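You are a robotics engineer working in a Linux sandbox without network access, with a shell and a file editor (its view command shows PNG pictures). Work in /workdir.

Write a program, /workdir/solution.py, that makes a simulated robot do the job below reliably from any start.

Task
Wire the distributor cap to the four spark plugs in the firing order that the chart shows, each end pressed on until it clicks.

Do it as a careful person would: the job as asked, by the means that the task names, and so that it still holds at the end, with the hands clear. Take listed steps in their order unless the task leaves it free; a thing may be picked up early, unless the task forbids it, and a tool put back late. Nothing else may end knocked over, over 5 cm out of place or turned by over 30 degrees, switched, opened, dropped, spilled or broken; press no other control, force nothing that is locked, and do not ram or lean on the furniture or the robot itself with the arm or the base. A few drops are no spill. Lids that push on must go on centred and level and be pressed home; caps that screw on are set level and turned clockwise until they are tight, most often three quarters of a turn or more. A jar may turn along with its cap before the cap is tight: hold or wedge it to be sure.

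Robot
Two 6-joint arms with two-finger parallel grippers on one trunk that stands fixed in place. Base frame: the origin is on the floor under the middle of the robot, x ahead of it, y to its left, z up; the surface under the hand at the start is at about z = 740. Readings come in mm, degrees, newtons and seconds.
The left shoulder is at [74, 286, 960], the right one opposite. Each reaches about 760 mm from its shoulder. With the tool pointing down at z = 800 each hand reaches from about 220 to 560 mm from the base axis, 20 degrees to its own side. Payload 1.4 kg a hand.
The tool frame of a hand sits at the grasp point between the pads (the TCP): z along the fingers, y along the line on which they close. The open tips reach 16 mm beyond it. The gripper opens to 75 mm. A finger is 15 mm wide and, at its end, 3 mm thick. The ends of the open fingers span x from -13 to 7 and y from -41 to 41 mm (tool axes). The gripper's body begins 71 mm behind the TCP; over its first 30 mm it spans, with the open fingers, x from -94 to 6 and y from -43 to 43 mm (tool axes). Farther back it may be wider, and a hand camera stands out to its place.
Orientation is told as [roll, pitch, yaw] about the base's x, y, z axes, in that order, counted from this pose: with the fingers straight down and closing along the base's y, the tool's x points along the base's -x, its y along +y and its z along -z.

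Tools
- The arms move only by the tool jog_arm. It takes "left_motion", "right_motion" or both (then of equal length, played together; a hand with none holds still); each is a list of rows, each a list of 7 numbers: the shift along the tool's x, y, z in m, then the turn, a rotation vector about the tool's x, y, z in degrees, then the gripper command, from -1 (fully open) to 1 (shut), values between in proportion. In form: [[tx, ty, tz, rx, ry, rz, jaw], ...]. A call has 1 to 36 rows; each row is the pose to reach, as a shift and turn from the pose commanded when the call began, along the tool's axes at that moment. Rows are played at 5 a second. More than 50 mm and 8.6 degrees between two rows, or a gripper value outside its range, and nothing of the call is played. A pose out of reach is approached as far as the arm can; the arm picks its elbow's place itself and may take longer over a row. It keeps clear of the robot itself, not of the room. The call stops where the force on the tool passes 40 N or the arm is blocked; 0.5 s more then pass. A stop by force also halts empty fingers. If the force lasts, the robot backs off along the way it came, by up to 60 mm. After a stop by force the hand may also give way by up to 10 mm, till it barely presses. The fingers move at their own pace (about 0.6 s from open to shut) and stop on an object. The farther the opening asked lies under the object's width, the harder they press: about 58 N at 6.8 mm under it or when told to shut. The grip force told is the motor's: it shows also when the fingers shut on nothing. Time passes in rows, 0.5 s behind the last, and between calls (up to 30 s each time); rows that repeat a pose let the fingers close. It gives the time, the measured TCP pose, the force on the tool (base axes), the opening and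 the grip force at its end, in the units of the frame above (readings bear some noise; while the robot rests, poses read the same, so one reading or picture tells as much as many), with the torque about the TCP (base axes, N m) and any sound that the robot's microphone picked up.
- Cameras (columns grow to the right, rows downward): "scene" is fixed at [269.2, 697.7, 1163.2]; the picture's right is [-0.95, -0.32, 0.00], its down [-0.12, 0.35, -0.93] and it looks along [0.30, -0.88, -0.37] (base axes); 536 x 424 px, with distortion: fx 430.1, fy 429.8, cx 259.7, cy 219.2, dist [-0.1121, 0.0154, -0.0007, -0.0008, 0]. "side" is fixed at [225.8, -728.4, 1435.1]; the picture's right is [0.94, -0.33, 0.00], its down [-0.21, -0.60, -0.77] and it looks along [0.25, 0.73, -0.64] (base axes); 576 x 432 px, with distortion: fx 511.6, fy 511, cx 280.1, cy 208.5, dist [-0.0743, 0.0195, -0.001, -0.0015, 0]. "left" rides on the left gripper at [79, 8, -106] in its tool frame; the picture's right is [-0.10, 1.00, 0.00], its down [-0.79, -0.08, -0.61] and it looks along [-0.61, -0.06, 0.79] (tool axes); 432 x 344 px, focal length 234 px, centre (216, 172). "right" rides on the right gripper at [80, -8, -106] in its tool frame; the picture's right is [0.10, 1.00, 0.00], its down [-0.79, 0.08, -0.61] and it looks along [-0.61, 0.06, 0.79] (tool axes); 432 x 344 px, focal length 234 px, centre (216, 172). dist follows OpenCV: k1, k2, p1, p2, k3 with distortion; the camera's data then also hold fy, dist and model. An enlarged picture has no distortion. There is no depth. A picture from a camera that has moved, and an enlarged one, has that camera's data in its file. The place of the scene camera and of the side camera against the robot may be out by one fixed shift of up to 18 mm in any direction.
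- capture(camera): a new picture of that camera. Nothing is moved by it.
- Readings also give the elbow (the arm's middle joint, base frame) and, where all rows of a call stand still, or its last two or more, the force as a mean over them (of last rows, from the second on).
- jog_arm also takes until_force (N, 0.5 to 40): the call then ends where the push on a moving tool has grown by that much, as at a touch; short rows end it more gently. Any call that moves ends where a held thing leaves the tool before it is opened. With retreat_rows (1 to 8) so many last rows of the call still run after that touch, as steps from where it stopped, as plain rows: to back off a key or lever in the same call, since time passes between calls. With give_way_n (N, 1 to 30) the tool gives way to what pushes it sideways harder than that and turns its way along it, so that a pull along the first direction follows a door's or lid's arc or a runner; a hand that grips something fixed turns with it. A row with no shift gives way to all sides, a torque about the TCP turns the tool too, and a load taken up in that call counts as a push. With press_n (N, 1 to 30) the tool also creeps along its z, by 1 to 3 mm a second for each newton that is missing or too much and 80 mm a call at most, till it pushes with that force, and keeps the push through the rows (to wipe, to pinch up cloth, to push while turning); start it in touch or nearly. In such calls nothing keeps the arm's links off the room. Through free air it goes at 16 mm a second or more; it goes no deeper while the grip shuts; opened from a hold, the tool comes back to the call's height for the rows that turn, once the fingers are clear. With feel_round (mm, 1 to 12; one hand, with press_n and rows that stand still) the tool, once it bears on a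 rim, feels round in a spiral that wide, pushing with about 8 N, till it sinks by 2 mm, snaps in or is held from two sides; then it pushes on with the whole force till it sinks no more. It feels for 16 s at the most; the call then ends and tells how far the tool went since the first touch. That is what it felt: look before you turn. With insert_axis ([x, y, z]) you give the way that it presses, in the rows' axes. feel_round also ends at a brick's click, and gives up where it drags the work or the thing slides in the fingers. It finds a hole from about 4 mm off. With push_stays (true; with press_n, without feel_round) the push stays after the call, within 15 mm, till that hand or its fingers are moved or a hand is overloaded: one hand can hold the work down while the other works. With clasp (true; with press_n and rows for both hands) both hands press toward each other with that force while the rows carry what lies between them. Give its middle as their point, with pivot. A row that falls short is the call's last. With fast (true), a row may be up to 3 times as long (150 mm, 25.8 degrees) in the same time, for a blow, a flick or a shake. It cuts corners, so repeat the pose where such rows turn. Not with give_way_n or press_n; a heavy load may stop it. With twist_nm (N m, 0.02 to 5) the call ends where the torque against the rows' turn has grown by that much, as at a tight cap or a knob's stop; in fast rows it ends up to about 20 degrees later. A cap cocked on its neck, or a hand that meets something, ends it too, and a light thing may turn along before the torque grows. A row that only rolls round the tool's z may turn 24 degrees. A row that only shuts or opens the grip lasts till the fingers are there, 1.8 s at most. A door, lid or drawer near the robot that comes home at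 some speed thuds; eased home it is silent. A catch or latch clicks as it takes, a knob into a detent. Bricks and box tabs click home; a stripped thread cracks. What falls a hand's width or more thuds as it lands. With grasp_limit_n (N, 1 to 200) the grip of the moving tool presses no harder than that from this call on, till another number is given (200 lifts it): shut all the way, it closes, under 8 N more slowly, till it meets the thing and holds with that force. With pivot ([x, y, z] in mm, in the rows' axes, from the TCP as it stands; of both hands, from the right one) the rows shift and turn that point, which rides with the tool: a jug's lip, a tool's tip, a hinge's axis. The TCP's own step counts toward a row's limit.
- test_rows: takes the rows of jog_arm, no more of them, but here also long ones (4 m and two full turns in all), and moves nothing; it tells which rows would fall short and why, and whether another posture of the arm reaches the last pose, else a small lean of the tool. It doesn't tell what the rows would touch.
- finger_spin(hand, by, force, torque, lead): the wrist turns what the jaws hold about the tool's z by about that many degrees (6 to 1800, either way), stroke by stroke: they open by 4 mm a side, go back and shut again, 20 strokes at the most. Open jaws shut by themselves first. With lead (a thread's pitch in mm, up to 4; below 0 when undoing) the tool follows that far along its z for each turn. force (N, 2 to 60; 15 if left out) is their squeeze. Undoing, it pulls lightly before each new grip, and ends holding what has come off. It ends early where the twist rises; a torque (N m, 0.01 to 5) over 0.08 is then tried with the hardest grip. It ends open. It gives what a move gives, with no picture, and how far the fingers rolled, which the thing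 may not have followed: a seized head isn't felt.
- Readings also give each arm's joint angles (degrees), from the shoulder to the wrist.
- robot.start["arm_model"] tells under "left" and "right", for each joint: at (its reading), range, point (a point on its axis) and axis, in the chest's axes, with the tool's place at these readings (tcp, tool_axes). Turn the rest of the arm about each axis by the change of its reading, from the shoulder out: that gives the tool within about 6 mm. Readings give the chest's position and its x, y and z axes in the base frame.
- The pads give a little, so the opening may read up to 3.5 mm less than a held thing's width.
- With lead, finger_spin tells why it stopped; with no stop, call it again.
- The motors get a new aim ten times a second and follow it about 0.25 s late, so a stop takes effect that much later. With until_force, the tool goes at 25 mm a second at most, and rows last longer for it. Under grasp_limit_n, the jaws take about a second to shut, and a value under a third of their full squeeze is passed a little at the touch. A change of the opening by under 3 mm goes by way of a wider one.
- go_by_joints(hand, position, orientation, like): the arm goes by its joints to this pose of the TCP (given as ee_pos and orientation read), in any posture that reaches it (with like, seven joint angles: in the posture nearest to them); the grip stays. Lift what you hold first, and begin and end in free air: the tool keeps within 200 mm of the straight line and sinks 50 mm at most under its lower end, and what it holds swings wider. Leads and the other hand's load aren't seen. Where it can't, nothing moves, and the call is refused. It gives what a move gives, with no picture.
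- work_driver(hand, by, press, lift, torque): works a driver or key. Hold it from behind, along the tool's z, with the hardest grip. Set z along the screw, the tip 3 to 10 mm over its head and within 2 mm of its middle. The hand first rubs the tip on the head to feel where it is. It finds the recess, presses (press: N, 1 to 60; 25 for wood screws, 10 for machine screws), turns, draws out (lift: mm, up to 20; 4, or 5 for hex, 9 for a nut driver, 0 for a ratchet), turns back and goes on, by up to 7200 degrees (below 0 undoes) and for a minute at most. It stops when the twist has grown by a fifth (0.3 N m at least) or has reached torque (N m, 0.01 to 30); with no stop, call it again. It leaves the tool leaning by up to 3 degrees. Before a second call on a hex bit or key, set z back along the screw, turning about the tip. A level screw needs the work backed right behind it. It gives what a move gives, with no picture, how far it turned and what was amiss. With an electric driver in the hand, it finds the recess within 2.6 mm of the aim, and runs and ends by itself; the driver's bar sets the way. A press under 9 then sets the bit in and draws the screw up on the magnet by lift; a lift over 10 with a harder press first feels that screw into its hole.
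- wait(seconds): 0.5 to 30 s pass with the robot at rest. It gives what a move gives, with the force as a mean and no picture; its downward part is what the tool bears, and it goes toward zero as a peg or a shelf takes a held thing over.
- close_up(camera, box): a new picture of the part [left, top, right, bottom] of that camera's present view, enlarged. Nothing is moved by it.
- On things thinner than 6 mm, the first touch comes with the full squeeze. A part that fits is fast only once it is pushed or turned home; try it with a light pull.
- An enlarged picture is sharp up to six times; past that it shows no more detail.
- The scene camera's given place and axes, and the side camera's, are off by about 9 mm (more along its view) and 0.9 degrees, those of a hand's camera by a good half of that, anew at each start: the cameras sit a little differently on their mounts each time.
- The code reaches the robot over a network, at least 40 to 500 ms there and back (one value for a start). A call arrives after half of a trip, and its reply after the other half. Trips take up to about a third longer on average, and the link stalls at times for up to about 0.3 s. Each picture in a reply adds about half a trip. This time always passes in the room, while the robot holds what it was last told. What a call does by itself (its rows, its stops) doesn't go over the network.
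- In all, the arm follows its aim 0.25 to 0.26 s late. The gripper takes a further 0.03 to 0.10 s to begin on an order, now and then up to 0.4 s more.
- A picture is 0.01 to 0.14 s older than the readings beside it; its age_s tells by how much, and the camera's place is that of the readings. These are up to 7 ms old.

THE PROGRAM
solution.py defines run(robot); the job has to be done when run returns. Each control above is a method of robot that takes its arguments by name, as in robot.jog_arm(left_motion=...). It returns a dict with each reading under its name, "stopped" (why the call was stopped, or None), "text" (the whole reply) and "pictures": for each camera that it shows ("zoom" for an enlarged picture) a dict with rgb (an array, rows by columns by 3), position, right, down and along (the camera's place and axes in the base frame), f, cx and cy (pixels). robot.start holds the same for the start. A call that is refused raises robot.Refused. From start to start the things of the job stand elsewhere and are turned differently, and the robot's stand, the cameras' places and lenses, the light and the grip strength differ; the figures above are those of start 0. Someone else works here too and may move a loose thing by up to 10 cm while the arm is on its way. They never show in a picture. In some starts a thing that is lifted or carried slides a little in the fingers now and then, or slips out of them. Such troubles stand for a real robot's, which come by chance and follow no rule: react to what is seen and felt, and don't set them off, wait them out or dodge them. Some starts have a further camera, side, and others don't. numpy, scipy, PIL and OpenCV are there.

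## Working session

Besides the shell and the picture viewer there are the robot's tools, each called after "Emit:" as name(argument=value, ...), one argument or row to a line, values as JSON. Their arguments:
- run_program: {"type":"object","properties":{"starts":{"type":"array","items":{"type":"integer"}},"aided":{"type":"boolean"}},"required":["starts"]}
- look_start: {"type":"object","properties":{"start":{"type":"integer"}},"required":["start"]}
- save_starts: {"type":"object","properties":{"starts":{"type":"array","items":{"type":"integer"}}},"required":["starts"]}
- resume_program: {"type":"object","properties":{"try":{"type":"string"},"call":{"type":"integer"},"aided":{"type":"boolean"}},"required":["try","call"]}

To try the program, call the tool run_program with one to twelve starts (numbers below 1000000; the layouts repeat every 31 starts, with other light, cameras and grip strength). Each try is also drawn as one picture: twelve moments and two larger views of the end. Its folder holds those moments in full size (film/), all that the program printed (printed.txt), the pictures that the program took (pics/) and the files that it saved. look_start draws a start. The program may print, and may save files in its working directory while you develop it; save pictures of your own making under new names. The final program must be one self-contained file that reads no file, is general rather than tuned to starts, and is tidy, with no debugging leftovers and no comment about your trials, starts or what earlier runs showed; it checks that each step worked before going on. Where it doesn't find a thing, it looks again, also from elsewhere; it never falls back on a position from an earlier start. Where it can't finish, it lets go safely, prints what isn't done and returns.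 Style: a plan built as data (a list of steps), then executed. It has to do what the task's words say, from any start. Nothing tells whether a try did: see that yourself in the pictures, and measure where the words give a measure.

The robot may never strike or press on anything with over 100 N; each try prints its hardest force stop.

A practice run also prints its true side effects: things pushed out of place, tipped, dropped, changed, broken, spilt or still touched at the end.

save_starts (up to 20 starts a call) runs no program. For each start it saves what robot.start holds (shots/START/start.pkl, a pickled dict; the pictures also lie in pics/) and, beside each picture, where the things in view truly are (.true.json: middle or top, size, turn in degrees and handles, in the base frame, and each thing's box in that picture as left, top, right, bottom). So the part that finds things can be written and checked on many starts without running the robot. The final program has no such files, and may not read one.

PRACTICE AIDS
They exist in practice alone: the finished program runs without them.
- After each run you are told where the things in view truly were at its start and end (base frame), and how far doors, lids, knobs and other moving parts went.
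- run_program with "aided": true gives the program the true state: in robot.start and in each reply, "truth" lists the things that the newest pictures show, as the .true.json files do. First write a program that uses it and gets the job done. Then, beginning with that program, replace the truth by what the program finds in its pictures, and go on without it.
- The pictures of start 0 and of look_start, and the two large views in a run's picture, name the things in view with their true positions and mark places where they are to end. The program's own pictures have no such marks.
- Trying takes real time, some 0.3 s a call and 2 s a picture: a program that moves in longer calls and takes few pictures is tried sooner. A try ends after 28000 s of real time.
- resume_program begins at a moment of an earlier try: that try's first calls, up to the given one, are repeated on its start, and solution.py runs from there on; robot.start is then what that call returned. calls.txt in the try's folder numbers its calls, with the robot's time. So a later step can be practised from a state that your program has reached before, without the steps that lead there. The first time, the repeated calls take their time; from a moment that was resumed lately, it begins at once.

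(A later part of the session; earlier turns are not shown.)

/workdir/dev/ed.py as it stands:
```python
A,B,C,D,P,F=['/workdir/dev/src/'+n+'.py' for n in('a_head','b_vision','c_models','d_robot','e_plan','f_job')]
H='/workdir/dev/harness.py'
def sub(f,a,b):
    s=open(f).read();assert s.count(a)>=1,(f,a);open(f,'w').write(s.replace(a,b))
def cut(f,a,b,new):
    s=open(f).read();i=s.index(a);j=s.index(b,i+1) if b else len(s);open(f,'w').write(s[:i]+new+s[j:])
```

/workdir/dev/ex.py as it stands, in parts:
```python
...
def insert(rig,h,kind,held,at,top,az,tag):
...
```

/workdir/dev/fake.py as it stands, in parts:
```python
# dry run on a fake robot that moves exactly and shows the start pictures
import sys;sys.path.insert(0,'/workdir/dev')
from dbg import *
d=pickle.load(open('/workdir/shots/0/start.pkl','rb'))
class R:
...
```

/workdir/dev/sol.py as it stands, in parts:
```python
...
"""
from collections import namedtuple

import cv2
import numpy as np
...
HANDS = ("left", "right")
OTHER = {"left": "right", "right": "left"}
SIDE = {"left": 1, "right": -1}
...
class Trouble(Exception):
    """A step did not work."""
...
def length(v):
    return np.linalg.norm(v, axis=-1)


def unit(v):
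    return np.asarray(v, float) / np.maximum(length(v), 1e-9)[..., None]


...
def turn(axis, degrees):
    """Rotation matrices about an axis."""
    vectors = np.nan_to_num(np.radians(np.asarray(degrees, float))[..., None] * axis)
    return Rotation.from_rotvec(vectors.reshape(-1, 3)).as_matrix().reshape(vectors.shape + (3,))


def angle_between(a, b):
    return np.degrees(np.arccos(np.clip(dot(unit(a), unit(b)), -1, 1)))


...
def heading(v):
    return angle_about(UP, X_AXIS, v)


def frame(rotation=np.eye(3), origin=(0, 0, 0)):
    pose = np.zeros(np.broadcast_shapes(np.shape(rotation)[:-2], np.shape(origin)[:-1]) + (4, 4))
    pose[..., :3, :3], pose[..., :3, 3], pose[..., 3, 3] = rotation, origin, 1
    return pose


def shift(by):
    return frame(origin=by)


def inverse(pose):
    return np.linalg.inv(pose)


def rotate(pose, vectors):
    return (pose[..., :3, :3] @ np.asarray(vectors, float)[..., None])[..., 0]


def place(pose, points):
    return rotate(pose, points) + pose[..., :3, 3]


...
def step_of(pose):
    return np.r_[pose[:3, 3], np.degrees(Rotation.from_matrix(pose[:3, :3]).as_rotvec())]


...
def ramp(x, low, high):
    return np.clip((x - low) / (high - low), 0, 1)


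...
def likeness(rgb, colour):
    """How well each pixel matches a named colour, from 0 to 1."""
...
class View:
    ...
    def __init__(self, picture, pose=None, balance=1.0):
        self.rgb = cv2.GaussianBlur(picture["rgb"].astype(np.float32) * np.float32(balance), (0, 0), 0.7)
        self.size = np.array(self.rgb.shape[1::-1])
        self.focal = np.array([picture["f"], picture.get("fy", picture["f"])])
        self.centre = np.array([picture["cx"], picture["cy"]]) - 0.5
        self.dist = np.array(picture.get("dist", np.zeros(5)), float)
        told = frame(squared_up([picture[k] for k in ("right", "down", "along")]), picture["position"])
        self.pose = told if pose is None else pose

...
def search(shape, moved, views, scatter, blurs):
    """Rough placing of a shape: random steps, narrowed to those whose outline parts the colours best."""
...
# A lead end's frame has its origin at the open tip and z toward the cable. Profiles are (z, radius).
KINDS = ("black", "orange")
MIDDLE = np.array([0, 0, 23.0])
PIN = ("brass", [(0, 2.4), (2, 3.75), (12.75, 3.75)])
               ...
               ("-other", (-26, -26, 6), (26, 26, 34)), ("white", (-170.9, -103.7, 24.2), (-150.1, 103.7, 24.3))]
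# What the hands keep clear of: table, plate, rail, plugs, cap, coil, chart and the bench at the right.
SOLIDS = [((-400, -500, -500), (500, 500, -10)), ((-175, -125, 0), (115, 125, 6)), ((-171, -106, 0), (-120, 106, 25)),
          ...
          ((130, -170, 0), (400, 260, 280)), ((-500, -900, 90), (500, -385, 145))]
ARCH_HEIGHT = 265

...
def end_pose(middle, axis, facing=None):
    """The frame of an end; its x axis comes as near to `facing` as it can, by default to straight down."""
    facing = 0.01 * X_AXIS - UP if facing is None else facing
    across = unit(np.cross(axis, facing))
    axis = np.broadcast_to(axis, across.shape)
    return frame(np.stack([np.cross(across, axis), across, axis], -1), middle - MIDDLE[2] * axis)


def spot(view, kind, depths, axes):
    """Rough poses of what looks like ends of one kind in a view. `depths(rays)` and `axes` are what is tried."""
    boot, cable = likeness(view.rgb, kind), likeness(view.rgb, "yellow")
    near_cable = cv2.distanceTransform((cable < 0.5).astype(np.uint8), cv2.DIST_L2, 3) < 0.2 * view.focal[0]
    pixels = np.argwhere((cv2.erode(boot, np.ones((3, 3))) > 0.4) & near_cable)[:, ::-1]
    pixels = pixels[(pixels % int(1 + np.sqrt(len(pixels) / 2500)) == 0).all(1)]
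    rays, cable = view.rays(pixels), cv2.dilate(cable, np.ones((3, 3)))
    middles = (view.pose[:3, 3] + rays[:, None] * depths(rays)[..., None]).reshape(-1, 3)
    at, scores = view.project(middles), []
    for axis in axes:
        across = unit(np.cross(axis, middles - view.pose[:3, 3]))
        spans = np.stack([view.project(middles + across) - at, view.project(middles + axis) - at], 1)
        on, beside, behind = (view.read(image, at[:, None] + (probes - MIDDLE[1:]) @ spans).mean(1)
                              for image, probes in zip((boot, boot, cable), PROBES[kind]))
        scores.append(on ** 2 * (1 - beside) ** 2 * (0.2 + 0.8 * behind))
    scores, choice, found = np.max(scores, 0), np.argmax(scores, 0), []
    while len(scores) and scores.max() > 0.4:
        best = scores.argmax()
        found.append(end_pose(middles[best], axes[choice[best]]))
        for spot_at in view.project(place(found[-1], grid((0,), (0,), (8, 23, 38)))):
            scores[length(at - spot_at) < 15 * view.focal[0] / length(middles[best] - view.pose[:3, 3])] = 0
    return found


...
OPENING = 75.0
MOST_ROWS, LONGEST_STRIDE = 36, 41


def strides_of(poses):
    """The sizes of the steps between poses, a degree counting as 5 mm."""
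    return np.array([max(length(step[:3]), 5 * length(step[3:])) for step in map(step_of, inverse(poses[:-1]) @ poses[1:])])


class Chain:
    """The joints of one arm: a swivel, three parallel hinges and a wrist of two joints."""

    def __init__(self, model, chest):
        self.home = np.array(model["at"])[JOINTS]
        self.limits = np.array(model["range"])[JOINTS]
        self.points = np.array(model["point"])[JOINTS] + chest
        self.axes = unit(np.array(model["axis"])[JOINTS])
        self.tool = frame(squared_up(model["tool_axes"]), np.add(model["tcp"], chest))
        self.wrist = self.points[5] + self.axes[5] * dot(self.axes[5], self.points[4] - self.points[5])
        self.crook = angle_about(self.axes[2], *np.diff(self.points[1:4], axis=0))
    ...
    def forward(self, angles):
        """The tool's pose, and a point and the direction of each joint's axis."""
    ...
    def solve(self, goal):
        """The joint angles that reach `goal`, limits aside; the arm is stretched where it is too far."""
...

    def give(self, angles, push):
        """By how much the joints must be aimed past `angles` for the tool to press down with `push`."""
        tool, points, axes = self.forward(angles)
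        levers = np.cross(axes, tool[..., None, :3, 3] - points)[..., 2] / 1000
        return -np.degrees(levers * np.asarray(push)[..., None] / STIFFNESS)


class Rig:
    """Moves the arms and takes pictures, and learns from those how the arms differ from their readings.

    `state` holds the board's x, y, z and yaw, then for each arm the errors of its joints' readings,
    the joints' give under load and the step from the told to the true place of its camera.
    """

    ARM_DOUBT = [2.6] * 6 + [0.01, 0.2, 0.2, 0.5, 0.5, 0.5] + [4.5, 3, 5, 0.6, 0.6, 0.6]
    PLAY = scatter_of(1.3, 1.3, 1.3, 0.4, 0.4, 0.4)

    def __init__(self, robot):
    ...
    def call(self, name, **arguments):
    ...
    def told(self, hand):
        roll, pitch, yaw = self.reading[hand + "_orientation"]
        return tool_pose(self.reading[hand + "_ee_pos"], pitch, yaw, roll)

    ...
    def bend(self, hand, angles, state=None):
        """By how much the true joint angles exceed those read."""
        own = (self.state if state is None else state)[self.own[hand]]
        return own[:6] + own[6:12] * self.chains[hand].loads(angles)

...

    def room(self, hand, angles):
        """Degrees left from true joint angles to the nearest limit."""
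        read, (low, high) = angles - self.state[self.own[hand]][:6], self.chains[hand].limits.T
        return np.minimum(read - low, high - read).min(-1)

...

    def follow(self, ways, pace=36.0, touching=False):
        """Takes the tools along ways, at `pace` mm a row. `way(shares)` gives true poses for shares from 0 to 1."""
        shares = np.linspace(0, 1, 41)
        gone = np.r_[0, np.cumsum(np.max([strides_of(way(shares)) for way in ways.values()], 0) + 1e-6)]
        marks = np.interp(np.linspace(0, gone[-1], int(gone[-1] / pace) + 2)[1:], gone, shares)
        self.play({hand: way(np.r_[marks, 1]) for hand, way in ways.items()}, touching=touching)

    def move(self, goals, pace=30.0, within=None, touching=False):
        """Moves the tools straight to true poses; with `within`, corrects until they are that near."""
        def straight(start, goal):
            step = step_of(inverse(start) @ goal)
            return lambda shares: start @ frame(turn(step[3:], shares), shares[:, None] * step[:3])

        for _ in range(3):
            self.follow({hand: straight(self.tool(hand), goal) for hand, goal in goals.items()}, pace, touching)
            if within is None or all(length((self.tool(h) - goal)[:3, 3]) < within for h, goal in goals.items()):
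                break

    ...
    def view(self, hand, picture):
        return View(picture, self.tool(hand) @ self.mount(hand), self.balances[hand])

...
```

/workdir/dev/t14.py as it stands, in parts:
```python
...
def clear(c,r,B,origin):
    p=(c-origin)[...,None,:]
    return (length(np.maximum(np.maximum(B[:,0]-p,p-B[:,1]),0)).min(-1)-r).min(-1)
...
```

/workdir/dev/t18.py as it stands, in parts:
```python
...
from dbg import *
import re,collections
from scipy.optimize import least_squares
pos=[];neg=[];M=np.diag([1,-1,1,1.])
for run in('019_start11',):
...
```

```bash
cd /workdir; export OMP_NUM_THREADS=1; cp -r dev/src dev/src_017; cat > /tmp/e.py <<'E'
import sys;sys.path.insert(0,'/workdir/dev')
from ed import *
sub(A,"from collections import namedtuple\n","import re\nfrom collections import namedtuple\n")
# glare
sub(B,'''        self.rgb = cv2.GaussianBlur(picture["rgb"].astype(np.float32) * np.float32(balance), (0, 0), 0.7)
''','''        rgb = cv2.GaussianBlur(picture["rgb"].astype(np.float32) * np.float32(balance), (0, 0), 0.7)
        self.glare = cv2.GaussianBlur(np.float32(picture["rgb"].min(2) > 225), (0, 0), min(picture["f"] / 30, 20))
        self.rgb = np.maximum(rgb - 40 * self.glare[..., None], 0)
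''')
sub(C,'''    boot, cable = likeness(view.rgb, kind), likeness(view.rgb, "yellow")
''','''    boot = likeness(view.rgb, kind)
    cable = np.maximum(likeness(view.rgb, "yellow"), ramp(view.glare, 0.2, 0.5) * (1 - boot))
''')
cut(C,"# What the hands keep clear of","ARCH_HEIGHT",'''# What the hands keep clear of: table, plate, rail, plugs, cap, coil and chart.
SOLIDS = [((-400, -500, -500), (500, 500, -10)), ((-175, -125, 0), (115, 125, 6)), ((-171, -106, 0), (-120, 106, 25)),
          ((-145, -88, 0), (-125, 88, 80)), ((-38, -38, 0), (38, 38, 125)), ((55, -101, 0), (107, -10, 140)),
          ((130, -170, 0), (400, 260, 280))]
# The higher bench at the right, from the board's origin but in the base's axes.
BENCH = ((-500, -900, 90), (500, -362, 148))
''')
# robot
cut(D,"    def give(self","\n\nclass Rig",'''    def give(self, angles, force):
        """By how much the joints must be aimed past `angles` for the tool to push with `force`."""
        tool, points, axes = self.forward(angles)
        levers = np.cross(axes, tool[..., None, :3, 3] - points) / 1000
        return np.degrees(dot(levers, force[..., None, :]) / STIFFNESS)
''')
sub(D,"MOST_ROWS, LONGEST_STRIDE = 36, 41\n","MOST_ROWS, LONGEST_STRIDE = 36, 41\nNO_FORCE = np.zeros(3)\n")
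sub(D,'''

class Chain:''','''

def between(start, goal, shares):
    """Poses on the straight way from one pose to another."""
    step, shares = step_of(inverse(start) @ goal), np.asarray(shares)
    return start @ frame(turn(step[3:], shares), shares[..., None] * step[:3])


class Chain:''')
cut(D,"    def room(self","    def follow(",'''    def aim(self, hand, angles, force=NO_FORCE):
        """The joint angles to command so that the arm takes true `angles` and pushes with `force`."""
        return angles - self.bend(hand, angles - self.bend(hand, angles)) + self.chains[hand].give(angles, force)

    def play(self, paths, forces=NO_FORCE, touching=False):
        """Takes the tools through true poses, one a row, pushing with `forces`; returns what was heard.

        After a move that ends `touching` something, the next one starts from where this one aimed.
        """
        aims, commands = {}, {}
        for hand, path in paths.items():
            chain = self.chains[hand]
            aims[hand] = np.vstack([chain.solve(self.aims.pop(hand, self.told(hand))),
                                    np.clip(self.aim(hand, chain.solve(path), forces), *(chain.limits + (1, -1)).T)])
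        strides = np.max([strides_of(self.chains[hand].forward(aim)[0]) for hand, aim in aims.items()], 0)
        counts = np.ceil(strides / LONGEST_STRIDE + 1e-6).astype(int)
        marks = np.concatenate([[0]] + [k + np.arange(1, count + 1) / count for k, count in enumerate(counts)])
        for hand, aim in aims.items():
            angles = np.array([np.interp(marks, np.arange(len(aim)), column) for column in aim.T]).T
            commands[hand] = self.chains[hand].forward(angles)[0]
        heard = ""
        for first in range(0, len(marks) - 1, MOST_ROWS):
            part = {hand: poses[first:first + MOST_ROWS + 1] for hand, poses in commands.items()}
            reply = self.call("jog_arm", **{hand + "_motion": self.rows(hand, poses) for hand, poses in part.items()})
            heard += reply.get("heard", "")
            short = re.search(r"out of reach.*?\\(row (\\d+): (.*?); short by ([\\d.]+) mm", reply["text"])
            if reply["stopped"] or short:
                break
        if not touching and (reply["stopped"] or short and first + int(short[1]) < len(marks) - 2):
            raise Trouble(reply["stopped"] or short[2])
        for hand, poses in part.items() if touching and not reply["stopped"] else ():
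            self.aims[hand] = poses[-1]
            if short:
                before, asked = poses[int(short[1]) - 1:][:2]
                self.aims[hand] = between(asked, before, ramp(float(short[3]), 0, length((asked - before)[:3, 3]) + 0.1))
        return heard

    def rows(self, hand, poses):
        """The rows that lead from the first of some poses through the others."""
        steps = map(step_of, inverse(poses[0]) @ poses[1:])
        return [[*(step[:3] / 1000).tolist(), *step[3:].tolist(), 1 - 2 * self.openings[hand] / OPENING] for step in steps]

''')
cut(D,"        def straight(start, goal):","            if within is None",'''        for _ in range(3):
            self.follow({hand: partial(between, self.tool(hand), goal) for hand, goal in goals.items()}, pace, touching)
''')
sub(A,"from collections import namedtuple\n","from collections import namedtuple\nfrom functools import partial\n")
E
python3 /tmp/e.py; cat > dev/src/e_plan.py <<'E'
# ---------------------------------------------------------------- finding room to move

# In the tool's frame: the held end and the way to the lead's other leg.
# Then by how much the middle and the axis of the hanging end were seen to differ from what HANG tells.
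Hold = namedtuple("Hold", "kind end beside miss", defaults=[np.zeros((2, 3))])
# For tilts of a held end: how far ahead and how far down the other end hangs, and its own tilt.
HANG = np.array([[0, 2, 25, 3], [18, 30, 35, 14], [38, 54, 65, 21], [64, 65, 115, 28], [91, 70, 167, 36]])
LONGEST_SPAN = 220
# The usual and the greatest slant at which an end is taken in the air.
AIR_SLANTS = {"black": (74, 80), "orange": (66, 69)}
# The robot's crossbeam and the arms' feet on it, in the base frame.
BODY = [((-400, -450, 795), (175, 450, 848)), ((-400, -450, 848), (120, 450, 1000))]
# Balls (x, y, z, radius) in the tool's frame that fill a finger, from its inner face, and the rest of a hand.
FINGER_BALLS = [(-3, 2, 8, 8), (-6, 2, -12, 12), (-13, 2, -34, 17), (-14, 2, -58, 20), (-46, 2, -58, 18)]
HAND_BALLS = [(x, side * y, z, r) for side in (1, -1) for x, y, z, r in ((-72, 22, -88, 23), (-16, 22, -88, 23), (-85, 34, -80, 12))]
HAND_BALLS += [(-44, 0, -125, 38), (-44, 0, -166, 42), (40, 0, -112, 14)]
HOUSING = ((-94, -43, -200), (6, 43, -71))


def grip(slant, height=MIDDLE[2]):
    """The tool's pose in an end's frame: the fingers come along its x, `slant` degrees off its length."""
    return frame(turn(Y_AXIS, 180 - slant), height * UP)


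def back(distance):
    return shift((0, 0, -distance))


def centred(end):
    """An end's pose in the tool's frame once the fingers have shut on it."""
    return end_pose(place(end, MIDDLE) * [1, 0, 1], unit(end[:3, 2] * [1, 0, 1]), UP)


def level(held):
    """The level frame at an end's middle whose x is the way that the end leans."""
    return frame(turn(UP, heading(held[..., :3, 2])), place(held, MIDDLE))


def hanging_end(tool, hold):
    """The middle and the axis of the free end of a lead that hangs from a tool."""
    held, beside = tool @ hold.end, rotate(tool, hold.beside)
    far, low, lean = (np.interp(angle_between(held[..., :3, 2], UP), HANG[:, 0], column)[..., None] for column in HANG.T[1:])
    middle = place(level(held), far * X_AXIS - low * UP + hold.miss[0]) + 41 * beside
    return middle, unit(rotate(level(held), turn(Y_AXIS, lean[..., 0]) @ UP + hold.miss[1]) + 0.1 * beside)


def leg(middle, axis):
    """Points on the cable as it leaves an end and sags."""
    runs = np.arange(20.0, 141, 20)[:, None]
    middle, axis = middle[..., None, :], axis[..., None, :]
    return middle + (23 + runs) * axis - 0.003 * runs ** 2 * (UP - axis[..., 2:] * axis)


def grip_in_air(middle, axis, bearing, slant):
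    return end_pose(middle, axis, turn(UP, bearing) @ X_AXIS) @ grip(slant, 22)


def minimise(cost, mean, spread, rounds=9, count=160):
    """Random search that narrows down on the lowest cost; `cost` takes many trials at once."""
    chance, best = np.random.default_rng(0), np.array(mean, float)
    for _ in range(rounds):
        trials = np.vstack([best, mean + spread * chance.standard_normal((count, len(best)))])
        costs = cost(trials)
        elite = trials[np.argsort(costs)[:count // 8]]
        best, mean, spread = elite[0], elite.mean(0), 0.3 * np.asarray(spread) + 0.7 * elite.std(0)
    return best


def distance_to(boxes, points):
    """Distance from points to the nearest of some boxes; below zero inside one."""
    boxes, points = np.array(boxes, float), points[..., None, :]
    out = np.maximum(boxes[:, 0] - points, points - boxes[:, 1])
    return (length(np.maximum(out, 0)) + np.minimum(out.max(-1), 0)).min(-1)


class Mover:
    """Knows what the hands hold and what stands on the board, and finds ways and places that keep clear."""

    def __init__(self, rig):
        self.rig, self.holds, self.wired = rig, {}, []

    def balls(self, hand, angles, opening=None):
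        """The tool's pose, and centres and radii of balls that fill the forearm, the hand and the end in it."""
        tool, joints, _ = self.rig.chains[hand].forward(angles)
        half = 9 if hand in self.holds else (opening or self.rig.openings[hand]) / 2
        own = [(x, side * (half + y), z, r) for side in (1, -1) for x, y, z, r in FINGER_BALLS]
        own += HAND_BALLS + [(79, 8 * SIDE[hand], -106, 18)]
        if hand in self.holds:
            own += [(*place(self.holds[hand].end, z * UP), 10) for z in (6, 50)]
        own = np.array(own)
        forearm = joints[..., 3:4, :] + np.linspace(0, 1, 4)[:, None] * (joints[..., 2:3, :] - joints[..., 3:4, :])
        return tool, np.concatenate([forearm, place(tool[..., None, :, :], own[:, :3])], -2), np.r_[[45] * 4, own[:, 3]]

    def distance(self, points, solids=SOLIDS):
        """Distance from points to the things on and by the table, the leads that are set included."""
        board = self.rig.board()
        arches = [np.array([TOWERS[cylinder], PLUGS[cylinder]]) for cylinder in self.wired]
        boxes = solids + [((*arch.min(0) - 10, 0), (*arch.max(0) + 10, ARCH_HEIGHT)) for arch in arches]
        return np.minimum(distance_to(boxes, place(inverse(board), points)), distance_to([BENCH], points - board[:3, 3]))

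    def body_gap(self, hand, aim):
        """How far a commanded posture keeps from the robot's own body."""
        _, centres, radii = self.balls(hand, aim)
        return (distance_to(BODY, centres) - radii)[..., 4:].min(-1)

    def freedom(self, hand, angles):
        """Degrees to the nearest joint limit, or mm to the robot's body if those are fewer."""
        aim, (low, high) = self.rig.aim(hand, angles), self.rig.chains[hand].limits.T
        return np.minimum(np.minimum(aim - low, high - aim).min(-1), self.body_gap(hand, aim))

    def posture(self, hand, tool):
        """The joint angles for a tool pose, and by how many mm they fall short of it."""
        chain = self.rig.chains[hand]
        angles = chain.solve(tool)
        return angles, length((chain.forward(angles)[0] - tool)[..., :3, 3])

    def leeway(self, hand, tool):
        """The arm's freedom at a tool pose; below zero where the pose is out of reach."""
        angles, short = self.posture(hand, tool)
        return np.where(short > 0.5, -short, self.freedom(hand, angles))

    def first_in_reach(self, hand, tools, enough=2):
        """The first of some tool poses that leaves enough leeway, else the one that leaves most."""
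        return tools[np.minimum(self.leeway(hand, np.array(tools)), enough).argmax()]

    def force_for(self, hand, tool, push):
        """A force that presses down with `push`, and ahead no more than is needed to aim clear of the robot's body."""
        forces = np.arange(13)[:, None] * (turn(UP, -20 * SIDE[hand]) @ X_AXIS) - push * UP
        gaps = self.body_gap(hand, self.rig.aim(hand, self.posture(hand, tool)[0][..., None, :], forces))
        return forces[np.where(gaps.max(-1) > 3, (gaps > 3).argmax(-1), -1)]

    def margins(self, postures, taking=False):
        """How well postures of the two arms keep clear, in several respects; from 1 on, all is well."""
        found, bodies = [], {hand: self.balls(hand, angles) for hand, angles in postures.items()}
        for hand, (tool, centres, radii) in bodies.items():
            found += [self.freedom(hand, postures[hand]) / 10, (self.distance(centres) - radii).min(-1) / 25]
            if list(self.holds) == [hand]:
                held, (middle, axis) = tool @ self.holds[hand].end, hanging_end(tool, self.holds[hand])
                cable = np.concatenate([leg(place(held, MIDDLE), held[..., :3, 2]), leg(middle, axis)], -2)
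                free_tool, free_centres, free_radii = bodies[OTHER[hand]]
                near = cable[..., :7, :] if taking else np.concatenate([cable, middle[..., None, :]], -2)
                found += [(self.distance(middle) - 28) / 25, (distance_to(BODY, middle) - 28) / 25,
                          distance_to([HOUSING], place(inverse(free_tool)[..., None, :, :], cable)).min(-1) / 35,
                          (length(near[..., None, :] - free_centres[..., None, :, :]) - free_radii).min((-1, -2)) / 35]
        (tool, centres, radii), (other_tool, other_centres, other_radii) = bodies.values()
        gaps = length(centres[..., None, :] - other_centres[..., None, :, :]) - radii[:, None] - other_radii
        found.append(gaps.min((-1, -2)) / 25)
        if len(self.holds) == 2:
            found.append(1 + (LONGEST_SPAN - length((tool - other_tool)[..., :3, 3])) / 20)
        return np.stack(np.broadcast_arrays(*found), -1)

    def travel(self, goals, pace=36.0):
        """Takes tools to poses by their joints, swerving as far as is needed to keep clear."""
        starts = {hand: self.rig.angles(hand) for hand in HANDS}
        ends = {**starts, **{hand: self.posture(hand, goal)[0] for hand, goal in goals.items()}}
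        wanted = np.minimum(np.minimum(self.margins(starts), self.margins(ends)), 1)

        def postures(swerves, shares):
            shares, by = shares[:, None], dict(zip(goals, np.split(swerves, len(goals), -1)))
            return {hand: starts[hand] + shares * (ends[hand] - starts[hand]) + 4 * shares * (1 - shares) * by[hand][..., None, :]
                    if hand in goals else starts[hand] for hand in HANDS}

        def cost(swerves):
            lack = np.maximum(wanted - self.margins(postures(swerves, np.linspace(0, 1, 12)[1:-1])), 0)
            return (lack ** 2).sum((-1, -2)) + (swerves ** 2).sum(-1) / 60 ** 2

        swerve = np.zeros(6 * len(goals))
        if cost(swerve) > 0.05:
            swerve = minimise(cost, swerve, 15, count=100)

        def way(hand, shares):
            return self.rig.chains[hand].forward(postures(swerve, shares)[hand])[0]

        self.rig.follow({hand: partial(way, hand) for hand in goals}, pace)

    def meeting(self, holder, usual, near=None):
        """How to hold a lead so that the other hand can take its hanging end; also the two tools' poses for that.

        A meeting is the held end's x, y and z over the board, its tilt, the holder's bearing, and the taker's
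        bearing and slant. It keeps as close as it can to `usual`, and closer still to `near`.
        """
        taker, hold = OTHER[holder], self.holds[holder]
        steepest = AIR_SLANTS[OTHER[hold.kind]][1]

        def poses(meetings):
            axes = turn(UP, meetings[..., 4]) @ turn(Y_AXIS, meetings[..., 3])
            tool = frame(axes, place(self.rig.board(), meetings[..., :3])) @ shift(-MIDDLE) @ inverse(hold.end)
            return tool, grip_in_air(*hanging_end(tool, hold), meetings[..., 5], meetings[..., 6])

        def cost(meetings):
            tool, taking = poses(meetings)
            held, held_short = self.posture(holder, tool)
            taken, taken_short = self.posture(taker, np.array([taking, taking @ back(50), taking @ back(110)]))
            lack = np.maximum(1.1 - self.margins({holder: held, taker: taken}, taking=True), 0)
            habit = (((meetings - usual) / (150, 600, 250, 30, 300, 200, 15)) ** 2).sum(-1)
            stay = 0 if near is None else (((meetings - near) / (60, 60, 60, 12, 40, 100, 50)) ** 2).sum(-1)
            return (lack ** 2).sum((0, -1)) + held_short + taken_short.sum(0) + habit + stay + np.maximum(meetings[..., 6] - steepest, 0)

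        spread = np.array([40, 70, 35, 10, 25, 25, 3.0])
        best = minimise(cost, usual, spread, 12) if near is None else minimise(cost, near, spread / 3)
        return (best, *poses(best))
E
python3 - <<'E'
import sys;sys.path.insert(0,'/workdir/dev')
from ed import *
sub(A,'OTHER = {"left": "right", "right": "left"}','KINDS = ("black", "orange")\nOTHER = {"left": "right", "right": "left", "black": "orange", "orange": "black"}')
sub(C,'KINDS = ("black", "orange")\n','')
import numpy as np
from scipy.spatial.transform import Rotation as R
s=62;c,n=np.cos(np.radians(s)),np.sin(np.radians(s));print(np.array([[-c,0,n],[0,1,0],[-n,0,-c]]),R.from_rotvec([0,np.radians(180-s),0]).as_matrix())
E
cat dev/fake.py
```

```text
[[-0.46947156  0.          0.88294759]
 [ 0.          1.          0.        ]
 [-0.88294759  0.         -0.46947156]] [[-0.46947156  0.          0.88294759]
 [ 0.          1.          0.        ]
 [-0.88294759  0.         -0.46947156]]
# dry run on a fake robot that moves exactly and shows the start pictures
import sys;sys.path.insert(0,'/workdir/dev')
from dbg import *
d=pickle.load(open('/workdir/shots/0/start.pkl','rb'))
class R:
    Refused=KeyError;start=d
    def __init__(s):s.r=dict(d)
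    def jog_arm(s,**k):
        r=dict(s.r)
        for h in HANDS:
            if h+'_motion' in k:
                rows=np.array(k[h+'_motion']);assert len(rows)<=36
                P=[np.eye(4)]+[nudge(x[:6]*([1000]*3+[1]*3)) for x in rows]
                st=np.array([step_of(inverse(a)@b) for a,b in zip(P,P[1:])]);assert length(st[:,:3]).max()<50 and length(st[:,3:]).max()<8.6,st
                ro,pi,ya=r[h+'_orientation'];T=tool_pose(r[h+'_ee_pos'],pi,ya,ro)@P[-1]
                r[h+'_ee_pos']=T[:3,3].tolist();r[h+'_orientation']=Rotation.from_matrix(T[:3,:3]@np.diag([-1.,1,-1])).as_euler('xyz',degrees=True).tolist()
                r[h+'_width']=max(16,(1-rows[-1,6])*37.5)
        print('   rows',len(rows),[(np.round(r[h+'_ee_pos']).tolist(),np.round(r[h+'_orientation']).tolist()) for h in HANDS])
        r['stopped']=None;s.r=r;return r
om=sol.minimise
def mm(cost,mean,*a,**k):
    t=time.time();r=om(cost,mean,*a,**k);print('  min',r[0].round(),round(r[1],2),round(time.time()-t,1));return r
sol.minimise=mm
for wired,cyl,h,kind in (([],1,'left','orange'),([],1,'right','black'),([1],3,'right','orange'),([1,3],4,'left','black'),([1,3,4],2,'right','black'),([1,3,4],2,'left','orange')):
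  for bx,by in ((554,-61),(445,-180)):
    print(wired,h,kind,bx,by)
    job=Job(R());rig=job.rig;rig.forget(bx,by,0);job.rest();job.wired+=wired
    end=end_pose(np.array([bx-250,by+SIDE[h]*220,749.]),turn(UP,10)@X_AXIS);c,g=job.grip_on_table(h,end);print('grip',c)
    job.mover.travel({h:shift(110*UP)@end@g});rig.move({h:end@g});job.shut_on(h,kind,end,np.cross(end[:3,2],UP)*(1 if kind=="black" else -1));job.lift(h)
    o=OTHER[h];rig.openings[o]=55
    m,H,T=job.mover.meeting(h);print(job.mover.margins({h:job.mover.posture(h,H)[0],o:job.mover.posture(o,T)[0]},True))
    job.mover.travel({h:H,o:T@back(110)});rig.move({o:T});job.shut_on(o,[k for k in KINDS if k!=kind][0],T@inverse(grip(64,21)),np.zeros(3));print([handy(x) for x in job.holds.values()])
    job.carry(cyl);print(job.bearings,job.mover.margins({x:rig.angles(x) for x in HANDS}))
```

```bash
cd /workdir && wc -l dev/src/*.py && cat dev/src/a_head.py dev/src/b_vision.py
```

```text
  110 dev/src/a_head.py
  249 dev/src/b_vision.py
  198 dev/src/c_models.py
  249 dev/src/d_robot.py
  201 dev/src/e_plan.py
  351 dev/src/f_job.py
 1358 total
"""Wires a distributor cap to four spark plugs, with both hands and by the hands' cameras.

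One hand lifts a lead by one end and the other takes the hanging end. Both carry the lead over
the board, and each lines its end up with its post and presses until the end is heard to snap.
Lengths are in mm, angles in degrees and forces in newtons; poses are 4 x 4 matrices.
"""
import re
from collections import namedtuple
from functools import partial

import cv2
import numpy as np
from scipy.spatial.transform import Rotation

X_AXIS, Y_AXIS, UP = np.eye(3)
HANDS = ("left", "right")
KINDS = ("black", "orange")
OTHER = {"left": "right", "right": "left", "black": "orange", "orange": "black"}
SIDE = {"left": 1, "right": -1}
TABLE = 740.0


class Trouble(Exception):
    """A step did not work."""


# ---------------------------------------------------------------- geometry

def length(v):
    return np.linalg.norm(v, axis=-1)


def unit(v):
    return np.asarray(v, float) / np.maximum(length(v), 1e-9)[..., None]


def dot(a, b):
    return (a * b).sum(-1)


def turn(axis, degrees):
    """Rotation matrices about an axis."""
    vectors = np.nan_to_num(np.radians(np.asarray(degrees, float))[..., None] * axis)
    return Rotation.from_rotvec(vectors.reshape(-1, 3)).as_matrix().reshape(vectors.shape + (3,))


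def angle_between(a, b):
    return np.degrees(np.arccos(np.clip(dot(unit(a), unit(b)), -1, 1)))


def angle_about(axis, a, b):
    """The signed angle from a to b, seen along an axis."""
    return np.degrees(np.arctan2(dot(axis, np.cross(a, b)), dot(a, b) - dot(a, axis) * dot(b, axis)))


def heading(v):
    return angle_about(UP, X_AXIS, v)


def frame(rotation=np.eye(3), origin=(0, 0, 0)):
    pose = np.zeros(np.broadcast_shapes(np.shape(rotation)[:-2], np.shape(origin)[:-1]) + (4, 4))
    pose[..., :3, :3], pose[..., :3, 3], pose[..., 3, 3] = rotation, origin, 1
    return pose


def shift(by):
    return frame(origin=by)


def inverse(pose):
    return np.linalg.inv(pose)


def rotate(pose, vectors):
    return (pose[..., :3, :3] @ np.asarray(vectors, float)[..., None])[..., 0]


def place(pose, points):
    return rotate(pose, points) + pose[..., :3, 3]


def nudge(step):
    """Pose of a step: three shifts, then a rotation vector."""
    return frame(turn(step[3:], 1), step[:3])


def step_of(pose):
    return np.r_[pose[:3, 3], np.degrees(Rotation.from_matrix(pose[:3, :3]).as_rotvec())]


def squared_up(columns):
    u, _, v = np.linalg.svd(np.array(columns, float).T)
    return u @ v


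def tool_pose(position, pitch=0, yaw=0, roll=0):
    """Tool pose in the robot's own terms; a negative pitch points the fingers ahead."""
    return frame(turn(UP, yaw) @ turn(Y_AXIS, pitch) @ turn(X_AXIS, roll) @ np.diag([-1.0, 1, -1]), position)


def grid(*axes):
    return np.stack(np.meshgrid(*axes, indexing="ij"), -1).reshape(-1, len(axes)).astype(float)


def ramp(x, low, high):
    return np.clip((x - low) / (high - low), 0, 1)


def scatter_of(*sigmas):
    return np.diag(np.square(np.array(sigmas, float)))
# ---------------------------------------------------------------- pictures and shapes

def likeness(rgb, colour):
    """How well each pixel matches a named colour, from 0 to 1."""
    r, g, b = (rgb[..., k] + 3 for k in range(3))
    top, low = np.maximum(np.maximum(r, g), b), np.minimum(np.minimum(r, g), b)
    purity, hue = (top - low) / top, (g - b) / np.maximum(r - b, 1)
    if colour == "red":
        return ramp(r / g, 1.35, 1.7) * ramp(hue, 0.3, 0.2) * ramp(r, 14, 24)
    if colour == "orange":
        return ramp(r / g, 1.4, 1.7) * ramp(hue, 0.12, 0.2) * ramp(purity, 0.65, 0.77) * ramp(r, 25, 40)
    if colour == "orange shade":
        return np.maximum(likeness(rgb, "orange"), ramp(top, 60, 40))
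    if colour == "yellow":
        return ramp(r / g, 1.55, 1.4) * ramp(g / b, 2.0, 2.7) * ramp(r, 12, 22)
    if colour == "blue":
        return ramp(b / r, 1.3, 1.8) * ramp(b, 18, 30)
    if colour == "white":
        return ramp(purity, 0.28, 0.16) * ramp(top, 60, 90)
    if colour == "black":
        return ramp(top, 85, 60) * ramp(top - low, 26, 14)
    if colour == "grey":
        return ramp(top, 130, 95) * ramp(purity, 0.4, 0.25)
    if colour == "brass":
        return ramp(r / b, 1.3, 1.7)
    return np.ones_like(r)


def white_balance(rgb):
    """Gains that give the table, which fills much of the picture, its known colour."""
    r, g, b = (rgb[..., k] + 1.0 for k in range(3))
    table = (r > 60) & (r / g > 0.93) & (r / g < 1.3) & (g / b > 1.15) & (g / b < 1.6)
    return np.array([128, 117, 88]) / np.median(rgb[table], 0) if table.mean() > 0.05 else np.ones(3)


class View:
    """A picture with its lens; `pose` takes camera axes to the world."""

    def __init__(self, picture, pose=None, balance=1.0):
        rgb = cv2.GaussianBlur(picture["rgb"].astype(np.float32) * np.float32(balance), (0, 0), 0.7)
        self.glare = cv2.GaussianBlur(np.float32(picture["rgb"].min(2) > 225), (0, 0), min(picture["f"] / 30, 20))
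        self.rgb = np.maximum(rgb - 40 * self.glare[..., None], 0)
        self.size = np.array(self.rgb.shape[1::-1])
        self.focal = np.array([picture["f"], picture.get("fy", picture["f"])])
        self.centre = np.array([picture["cx"], picture["cy"]]) - 0.5
        self.dist = np.array(picture.get("dist", np.zeros(5)), float)
        told = frame(squared_up([picture[k] for k in ("right", "down", "along")]), picture["position"])
        self.pose = told if pose is None else pose

    def project(self, points):
        local = (points - self.pose[:3, 3]) @ self.pose[:3, :3]
        flat = local[..., :2] / np.maximum(local[..., 2:], 1e-3)
        r2 = np.minimum((flat ** 2).sum(-1, keepdims=True), 2)
        return flat * (1 + self.dist[0] * r2 + self.dist[1] * r2 ** 2) * self.focal + self.centre

    def rays(self, pixels):
        flat = seen = (np.asarray(pixels, float) - self.centre) / self.focal
        for _ in range(4 if self.dist.any() else 0):
            r2 = (flat ** 2).sum(-1, keepdims=True)
            flat = seen / (1 + self.dist[0] * r2 + self.dist[1] * r2 ** 2)
        return np.concatenate([flat, np.ones_like(flat[..., :1])], -1) @ self.pose[:3, :3].T

    def shows(self, pixels, margin=0):
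        return ((pixels >= margin) & (pixels <= self.size - 1 - margin)).all(-1)

    def colours(self, pixels):
        table = np.clip(pixels, -9, 9999).astype(np.float32).reshape(-1, pixels.shape[-2], 2)
        found = cv2.remap(self.rgb, table, None, cv2.INTER_LINEAR, borderMode=cv2.BORDER_REPLICATE)
        return found.reshape(pixels.shape[:-1] + (3,))

    def read(self, image, pixels):
        """The values of an image of this view's size at pixels; zero outside."""
        column, row = np.moveaxis(np.clip(pixels + 0.5, 0, self.size - 1).astype(int), -1, 0)
        return image[row, column] * self.shows(pixels)

    def edge_profile(self, pixels, normals, colours, reach):
        """Along each normal, pixel by pixel, how much it looks like the border of that colour."""
        steps = np.arange(-reach - 4, reach + 5)
        line = pixels[:, None] + steps[:, None] * normals[:, None]
        rgb = self.colours(line)
        tone = rgb ** 0.75
        slope = np.linalg.norm(tone[:, 2:] - tone[:, :-2], axis=-1)
        match = np.zeros(rgb.shape[:2])
        for colour in set(colours):
            match[colours == colour] = likeness(rgb[colours == colour], colour)
        inner = np.maximum(match[:, 2:-6], match[:, 1:-7])
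        outer = np.minimum(match[:, 6:-2], match[:, 7:-1])
        cable = likeness(rgb, "yellow")
        cable[(colours == "brass") | (colours == "yellow")] = 0
        clear = 1 - np.maximum(cable[:, 2:-6], cable[:, 6:-2])
        before, here, after = slope[:, 2:-4], slope[:, 3:-3], slope[:, 4:-2]
        peak = (here >= before) & (here > after) & self.shows(line[:, 4:-4], 2)
        score = peak * ramp(here, 0.7, 2.5) * (here / (here + 3)) * inner * (1 - 0.6 * outer) * clear
        exact = steps[4:-4] + 0.5 * (after - before) / np.maximum(2 * here - before - after, 1e-3)
        return score, exact


class Shape:
    """A rigid body made of upright cone sections and boxes, each of one colour.

    A piece whose colour begins with a dash hides what is behind it, but its own outline is not used.
    """

    def __init__(self, turned, boxes=()):
        cones = [(colour, (x, y, z0, z1, r0, r1)) for colour, (x, y), profile in turned
                 for (z0, r0), (z1, r1) in zip(profile, profile[1:]) if z1 > z0]
        self.cones = np.array([c for _, c in cones], float).reshape(-1, 6)
        self.boxes = np.array([b for _, *b in boxes], float).reshape(-1, 2, 3)
        names = [c for c, _ in cones] + [b[0] for b in boxes] + ["-none"]
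        self.colours = np.array([name.lstrip("-") for name in names])
        self.outlined = self.colours == names
        self.paints = np.array([colour.split()[0] for colour in self.colours])

    def hit(self, eye, rays):
        """Index of the piece that each ray meets first, or -1."""
        x, y, z0, z1, r0, r1 = self.cones.T
        dx, dy, dz = (rays[:, k:k + 1] + 1e-9 for k in range(3))
        ox, oy, taper = eye[0] - x, eye[1] - y, (r1 - r0) / (z1 - z0)
        radius = r0 + taper * (eye[2] - z0)
        a = dx ** 2 + dy ** 2 - (taper * dz) ** 2
        b = ox * dx + oy * dy - radius * taper * dz
        root = b ** 2 - a * (ox ** 2 + oy ** 2 - radius ** 2)
        t = (-b - np.sqrt(np.maximum(root, 0))) / a
        z = eye[2] + t * dz
        depth = np.where((root > 0) & (t > 0) & (z > z0) & (z < z1), t, np.inf)
        for level, r in ((z0, r0), (z1, r1)):
            t = (level - eye[2]) / dz
            depth = np.minimum(depth, np.where((t > 0) & (np.hypot(ox + t * dx, oy + t * dy) < r), t, np.inf))
        t = (self.boxes - eye) / (rays[:, None, None] + 1e-9)
        enter, leave = t.min(2).max(-1), t.max(2).min(-1)
        depth = np.c_[depth, np.where((enter < leave) & (enter > 0), enter, np.inf)]
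        return np.where(np.isfinite(depth.min(1)), depth.argmin(1), -1)

    def curves(self, eye, gap):
        """Points, tangents and pieces of all curves that may show as an outline from `eye`."""
        found = []

        def line(piece, a, b):
            count = int(np.linalg.norm(b - a) / (gap * np.linalg.norm((a + b) / 2 - eye)) + 0.5)
            along = (np.arange(count)[:, None] + 0.5) / max(count, 1)
            found.append((a + along * (b - a), np.tile(unit(b - a), (count, 1)), np.full(count, piece)))

        for piece, (x, y, z0, z1, r0, r1) in enumerate(self.cones):
            for z, r in ((z0, r0), (z1, r1)):
                count = int(2 * np.pi * r / (gap * np.linalg.norm(eye - (x, y, z)))) + 1
                angle = np.arange(count) * 2 * np.pi / count
                cos, sin, zero = np.cos(angle), np.sin(angle), np.zeros(count)
                found.append((np.c_[x + r * cos, y + r * sin, z + zero], np.c_[-sin, cos, zero], np.full(count, piece)))
            graze = (r0 + (r1 - r0) * (eye[2] - z0) / (z1 - z0)) / np.hypot(eye[0] - x, eye[1] - y)
            for side in (-1, 1) if abs(graze) < 1 else ():
                angle = np.arctan2(eye[1] - y, eye[0] - x) + side * np.arccos(graze)
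                out = np.array([np.cos(angle), np.sin(angle), 0])
                line(piece, (x, y, z0) + r0 * out, (x, y, z1) + r1 * out)
        for piece, box in enumerate(self.boxes, len(self.cones)):
            for corner in np.ndindex(2, 2, 2):
                for axis in np.flatnonzero(np.array(corner) == 0):
                    line(piece, box[corner, (0, 1, 2)], box[corner + (np.arange(3) == axis), (0, 1, 2)])
        return [np.concatenate(part) for part in zip(*found)]

    def outline(self, view, pose, spacing=5):
        """Visible outline points in the shape's frame, their outward picture normals and colours."""
        back = inverse(pose)
        eye = place(back, view.pose[:3, 3])
        points, tangents, pieces = self.curves(eye, spacing / view.focal[0])
        pixels = view.project(place(pose, points))
        along = view.project(place(pose, points + 0.2 * tangents)) - pixels
        scale = 0.2 * view.focal[0] / np.linalg.norm(points - eye, axis=1)
        keep = view.shows(pixels, 3) & (np.linalg.norm(along, axis=1) > 0.3 * scale)
        keep &= self.outlined[pieces]
        points, pieces, pixels = points[keep], pieces[keep], pixels[keep]
        normals = unit(along[keep]) @ np.array([[0, 1], [-1, 0]])
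        one, other = (self.hit(eye, view.rays(pixels + s * normals) @ back[:3, :3].T) for s in (-0.3, 0.3))
        inward = (one == pieces) & (self.paints[other] != self.paints[pieces])
        outward = (other == pieces) & (self.paints[one] != self.paints[pieces])
        on_cable = self.colours[np.where(inward, other, one)] == "yellow"
        normals[inward == on_cable] *= -1
        keep = inward | outward
        return points[keep], normals[keep], np.where(on_cable, "yellow", self.colours[pieces])[keep]


def match_edges(view, world, normals, colours, reach):
    """For outline points, the offset in pixels to the likeliest edge and how much it counts."""
    score, exact = view.edge_profile(view.project(world), normals, colours, reach)
    best = (score * np.exp(-0.5 * (exact / (0.8 * reach)) ** 2)).argmax(1)
    rows = np.arange(len(best))
    return exact[rows, best], ramp(score[rows, best], 0.05, 0.4)


def fit(shape, moved, views, scatter, reaches, step=np.zeros(6)):
    """Fits a shape's outline to views. `moved(step)` is its pose, `scatter` the prior covariance of the step.

    Returns the step, its covariance and the share of the outline that lies on edges.
    """
    prior = np.linalg.inv(scatter)
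    for reach in reaches:
        terms = []
        for view in views:
            points, normals, colours = shape.outline(view, moved(step))
            if len(points):
                world = place(moved(step), points)
                offset, weight = match_edges(view, world, normals, colours, reach)
                terms.append((view, points, normals, (view.project(world) * normals).sum(1) + offset, weight))
        if not terms:
            return step, scatter, 0.0
        found = np.concatenate([t[4] for t in terms])

        def misses(by):
            at = moved(by)
            return np.concatenate([(v.project(place(at, p)) * n).sum(1) - goal for v, p, n, goal, _ in terms])

        for width in (0.5, 0.35, 0.25, 0.2):
            miss = misses(step)
            slopes = np.array([(misses(step + 0.01 * e) - miss) / 0.01 for e in np.eye(6)]).T
            noise = max(0.6, width * reach)
            weight = found / (1 + (miss / noise) ** 2) ** 2 / (2 * noise) ** 2
            certainty = slopes.T @ (slopes * weight[:, None]) + prior
            step = step - np.linalg.solve(certainty, slopes.T @ (weight * miss) + prior @ step)
    return step, np.linalg.inv(certainty), (found * (np.abs(misses(step)) < 1.2)).mean()


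def search(shape, moved, views, scatter, blurs):
    """Rough placing of a shape: random steps, narrowed to those whose outline parts the colours best."""
    chance = np.random.default_rng(0)
    mean, spread, prior = np.zeros(6), 1.7 * scatter, np.linalg.inv(scatter)
    maps = [{c: likeness(view.rgb, c) for c in set(shape.colours) - {"other", "metal", "none"}} for view in views]
    for blur in blurs:
        trials = chance.multivariate_normal(mean, spread, 800)
        score, count = np.zeros(len(trials)), 1
        for view, likes in zip(views, maps):
            points, normals, colours = shape.outline(view, moved(mean), 7)
            pixels = view.project(place(moved(mean), points))
            slopes = np.array([view.project(place(moved(mean + 0.1 * e), points)) - pixels for e in np.eye(6)]) / 0.1
            at = pixels + np.tensordot(trials - mean, slopes, 1)
            for colour, like in likes.items():
                own = colours == colour
                if own.any():
                    soft = cv2.GaussianBlur(like, (0, 0), 0.6 * blur)
                    inner, outer = (cv2.remap(soft, (at[:, own] + s * normals[own]).astype(np.float32), None,
                                              cv2.INTER_LINEAR, borderMode=cv2.BORDER_REPLICATE) for s in (-blur, blur))
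                    score, count = score + (inner - outer).sum(1), count + own.sum()
        best = trials[np.argsort(0.002 * (trials @ prior * trials).sum(1) - score / count)[:40]]
        mean, spread = best.mean(0), 1.5 * np.cov(best.T) + 0.0004 * scatter
    return mean


def stepping(pose, pivot):
    """The poses that `pose` takes when steps are made in the axes of `pivot`."""
    rest = inverse(pivot) @ pose
    return lambda step: pivot @ nudge(step) @ rest
```

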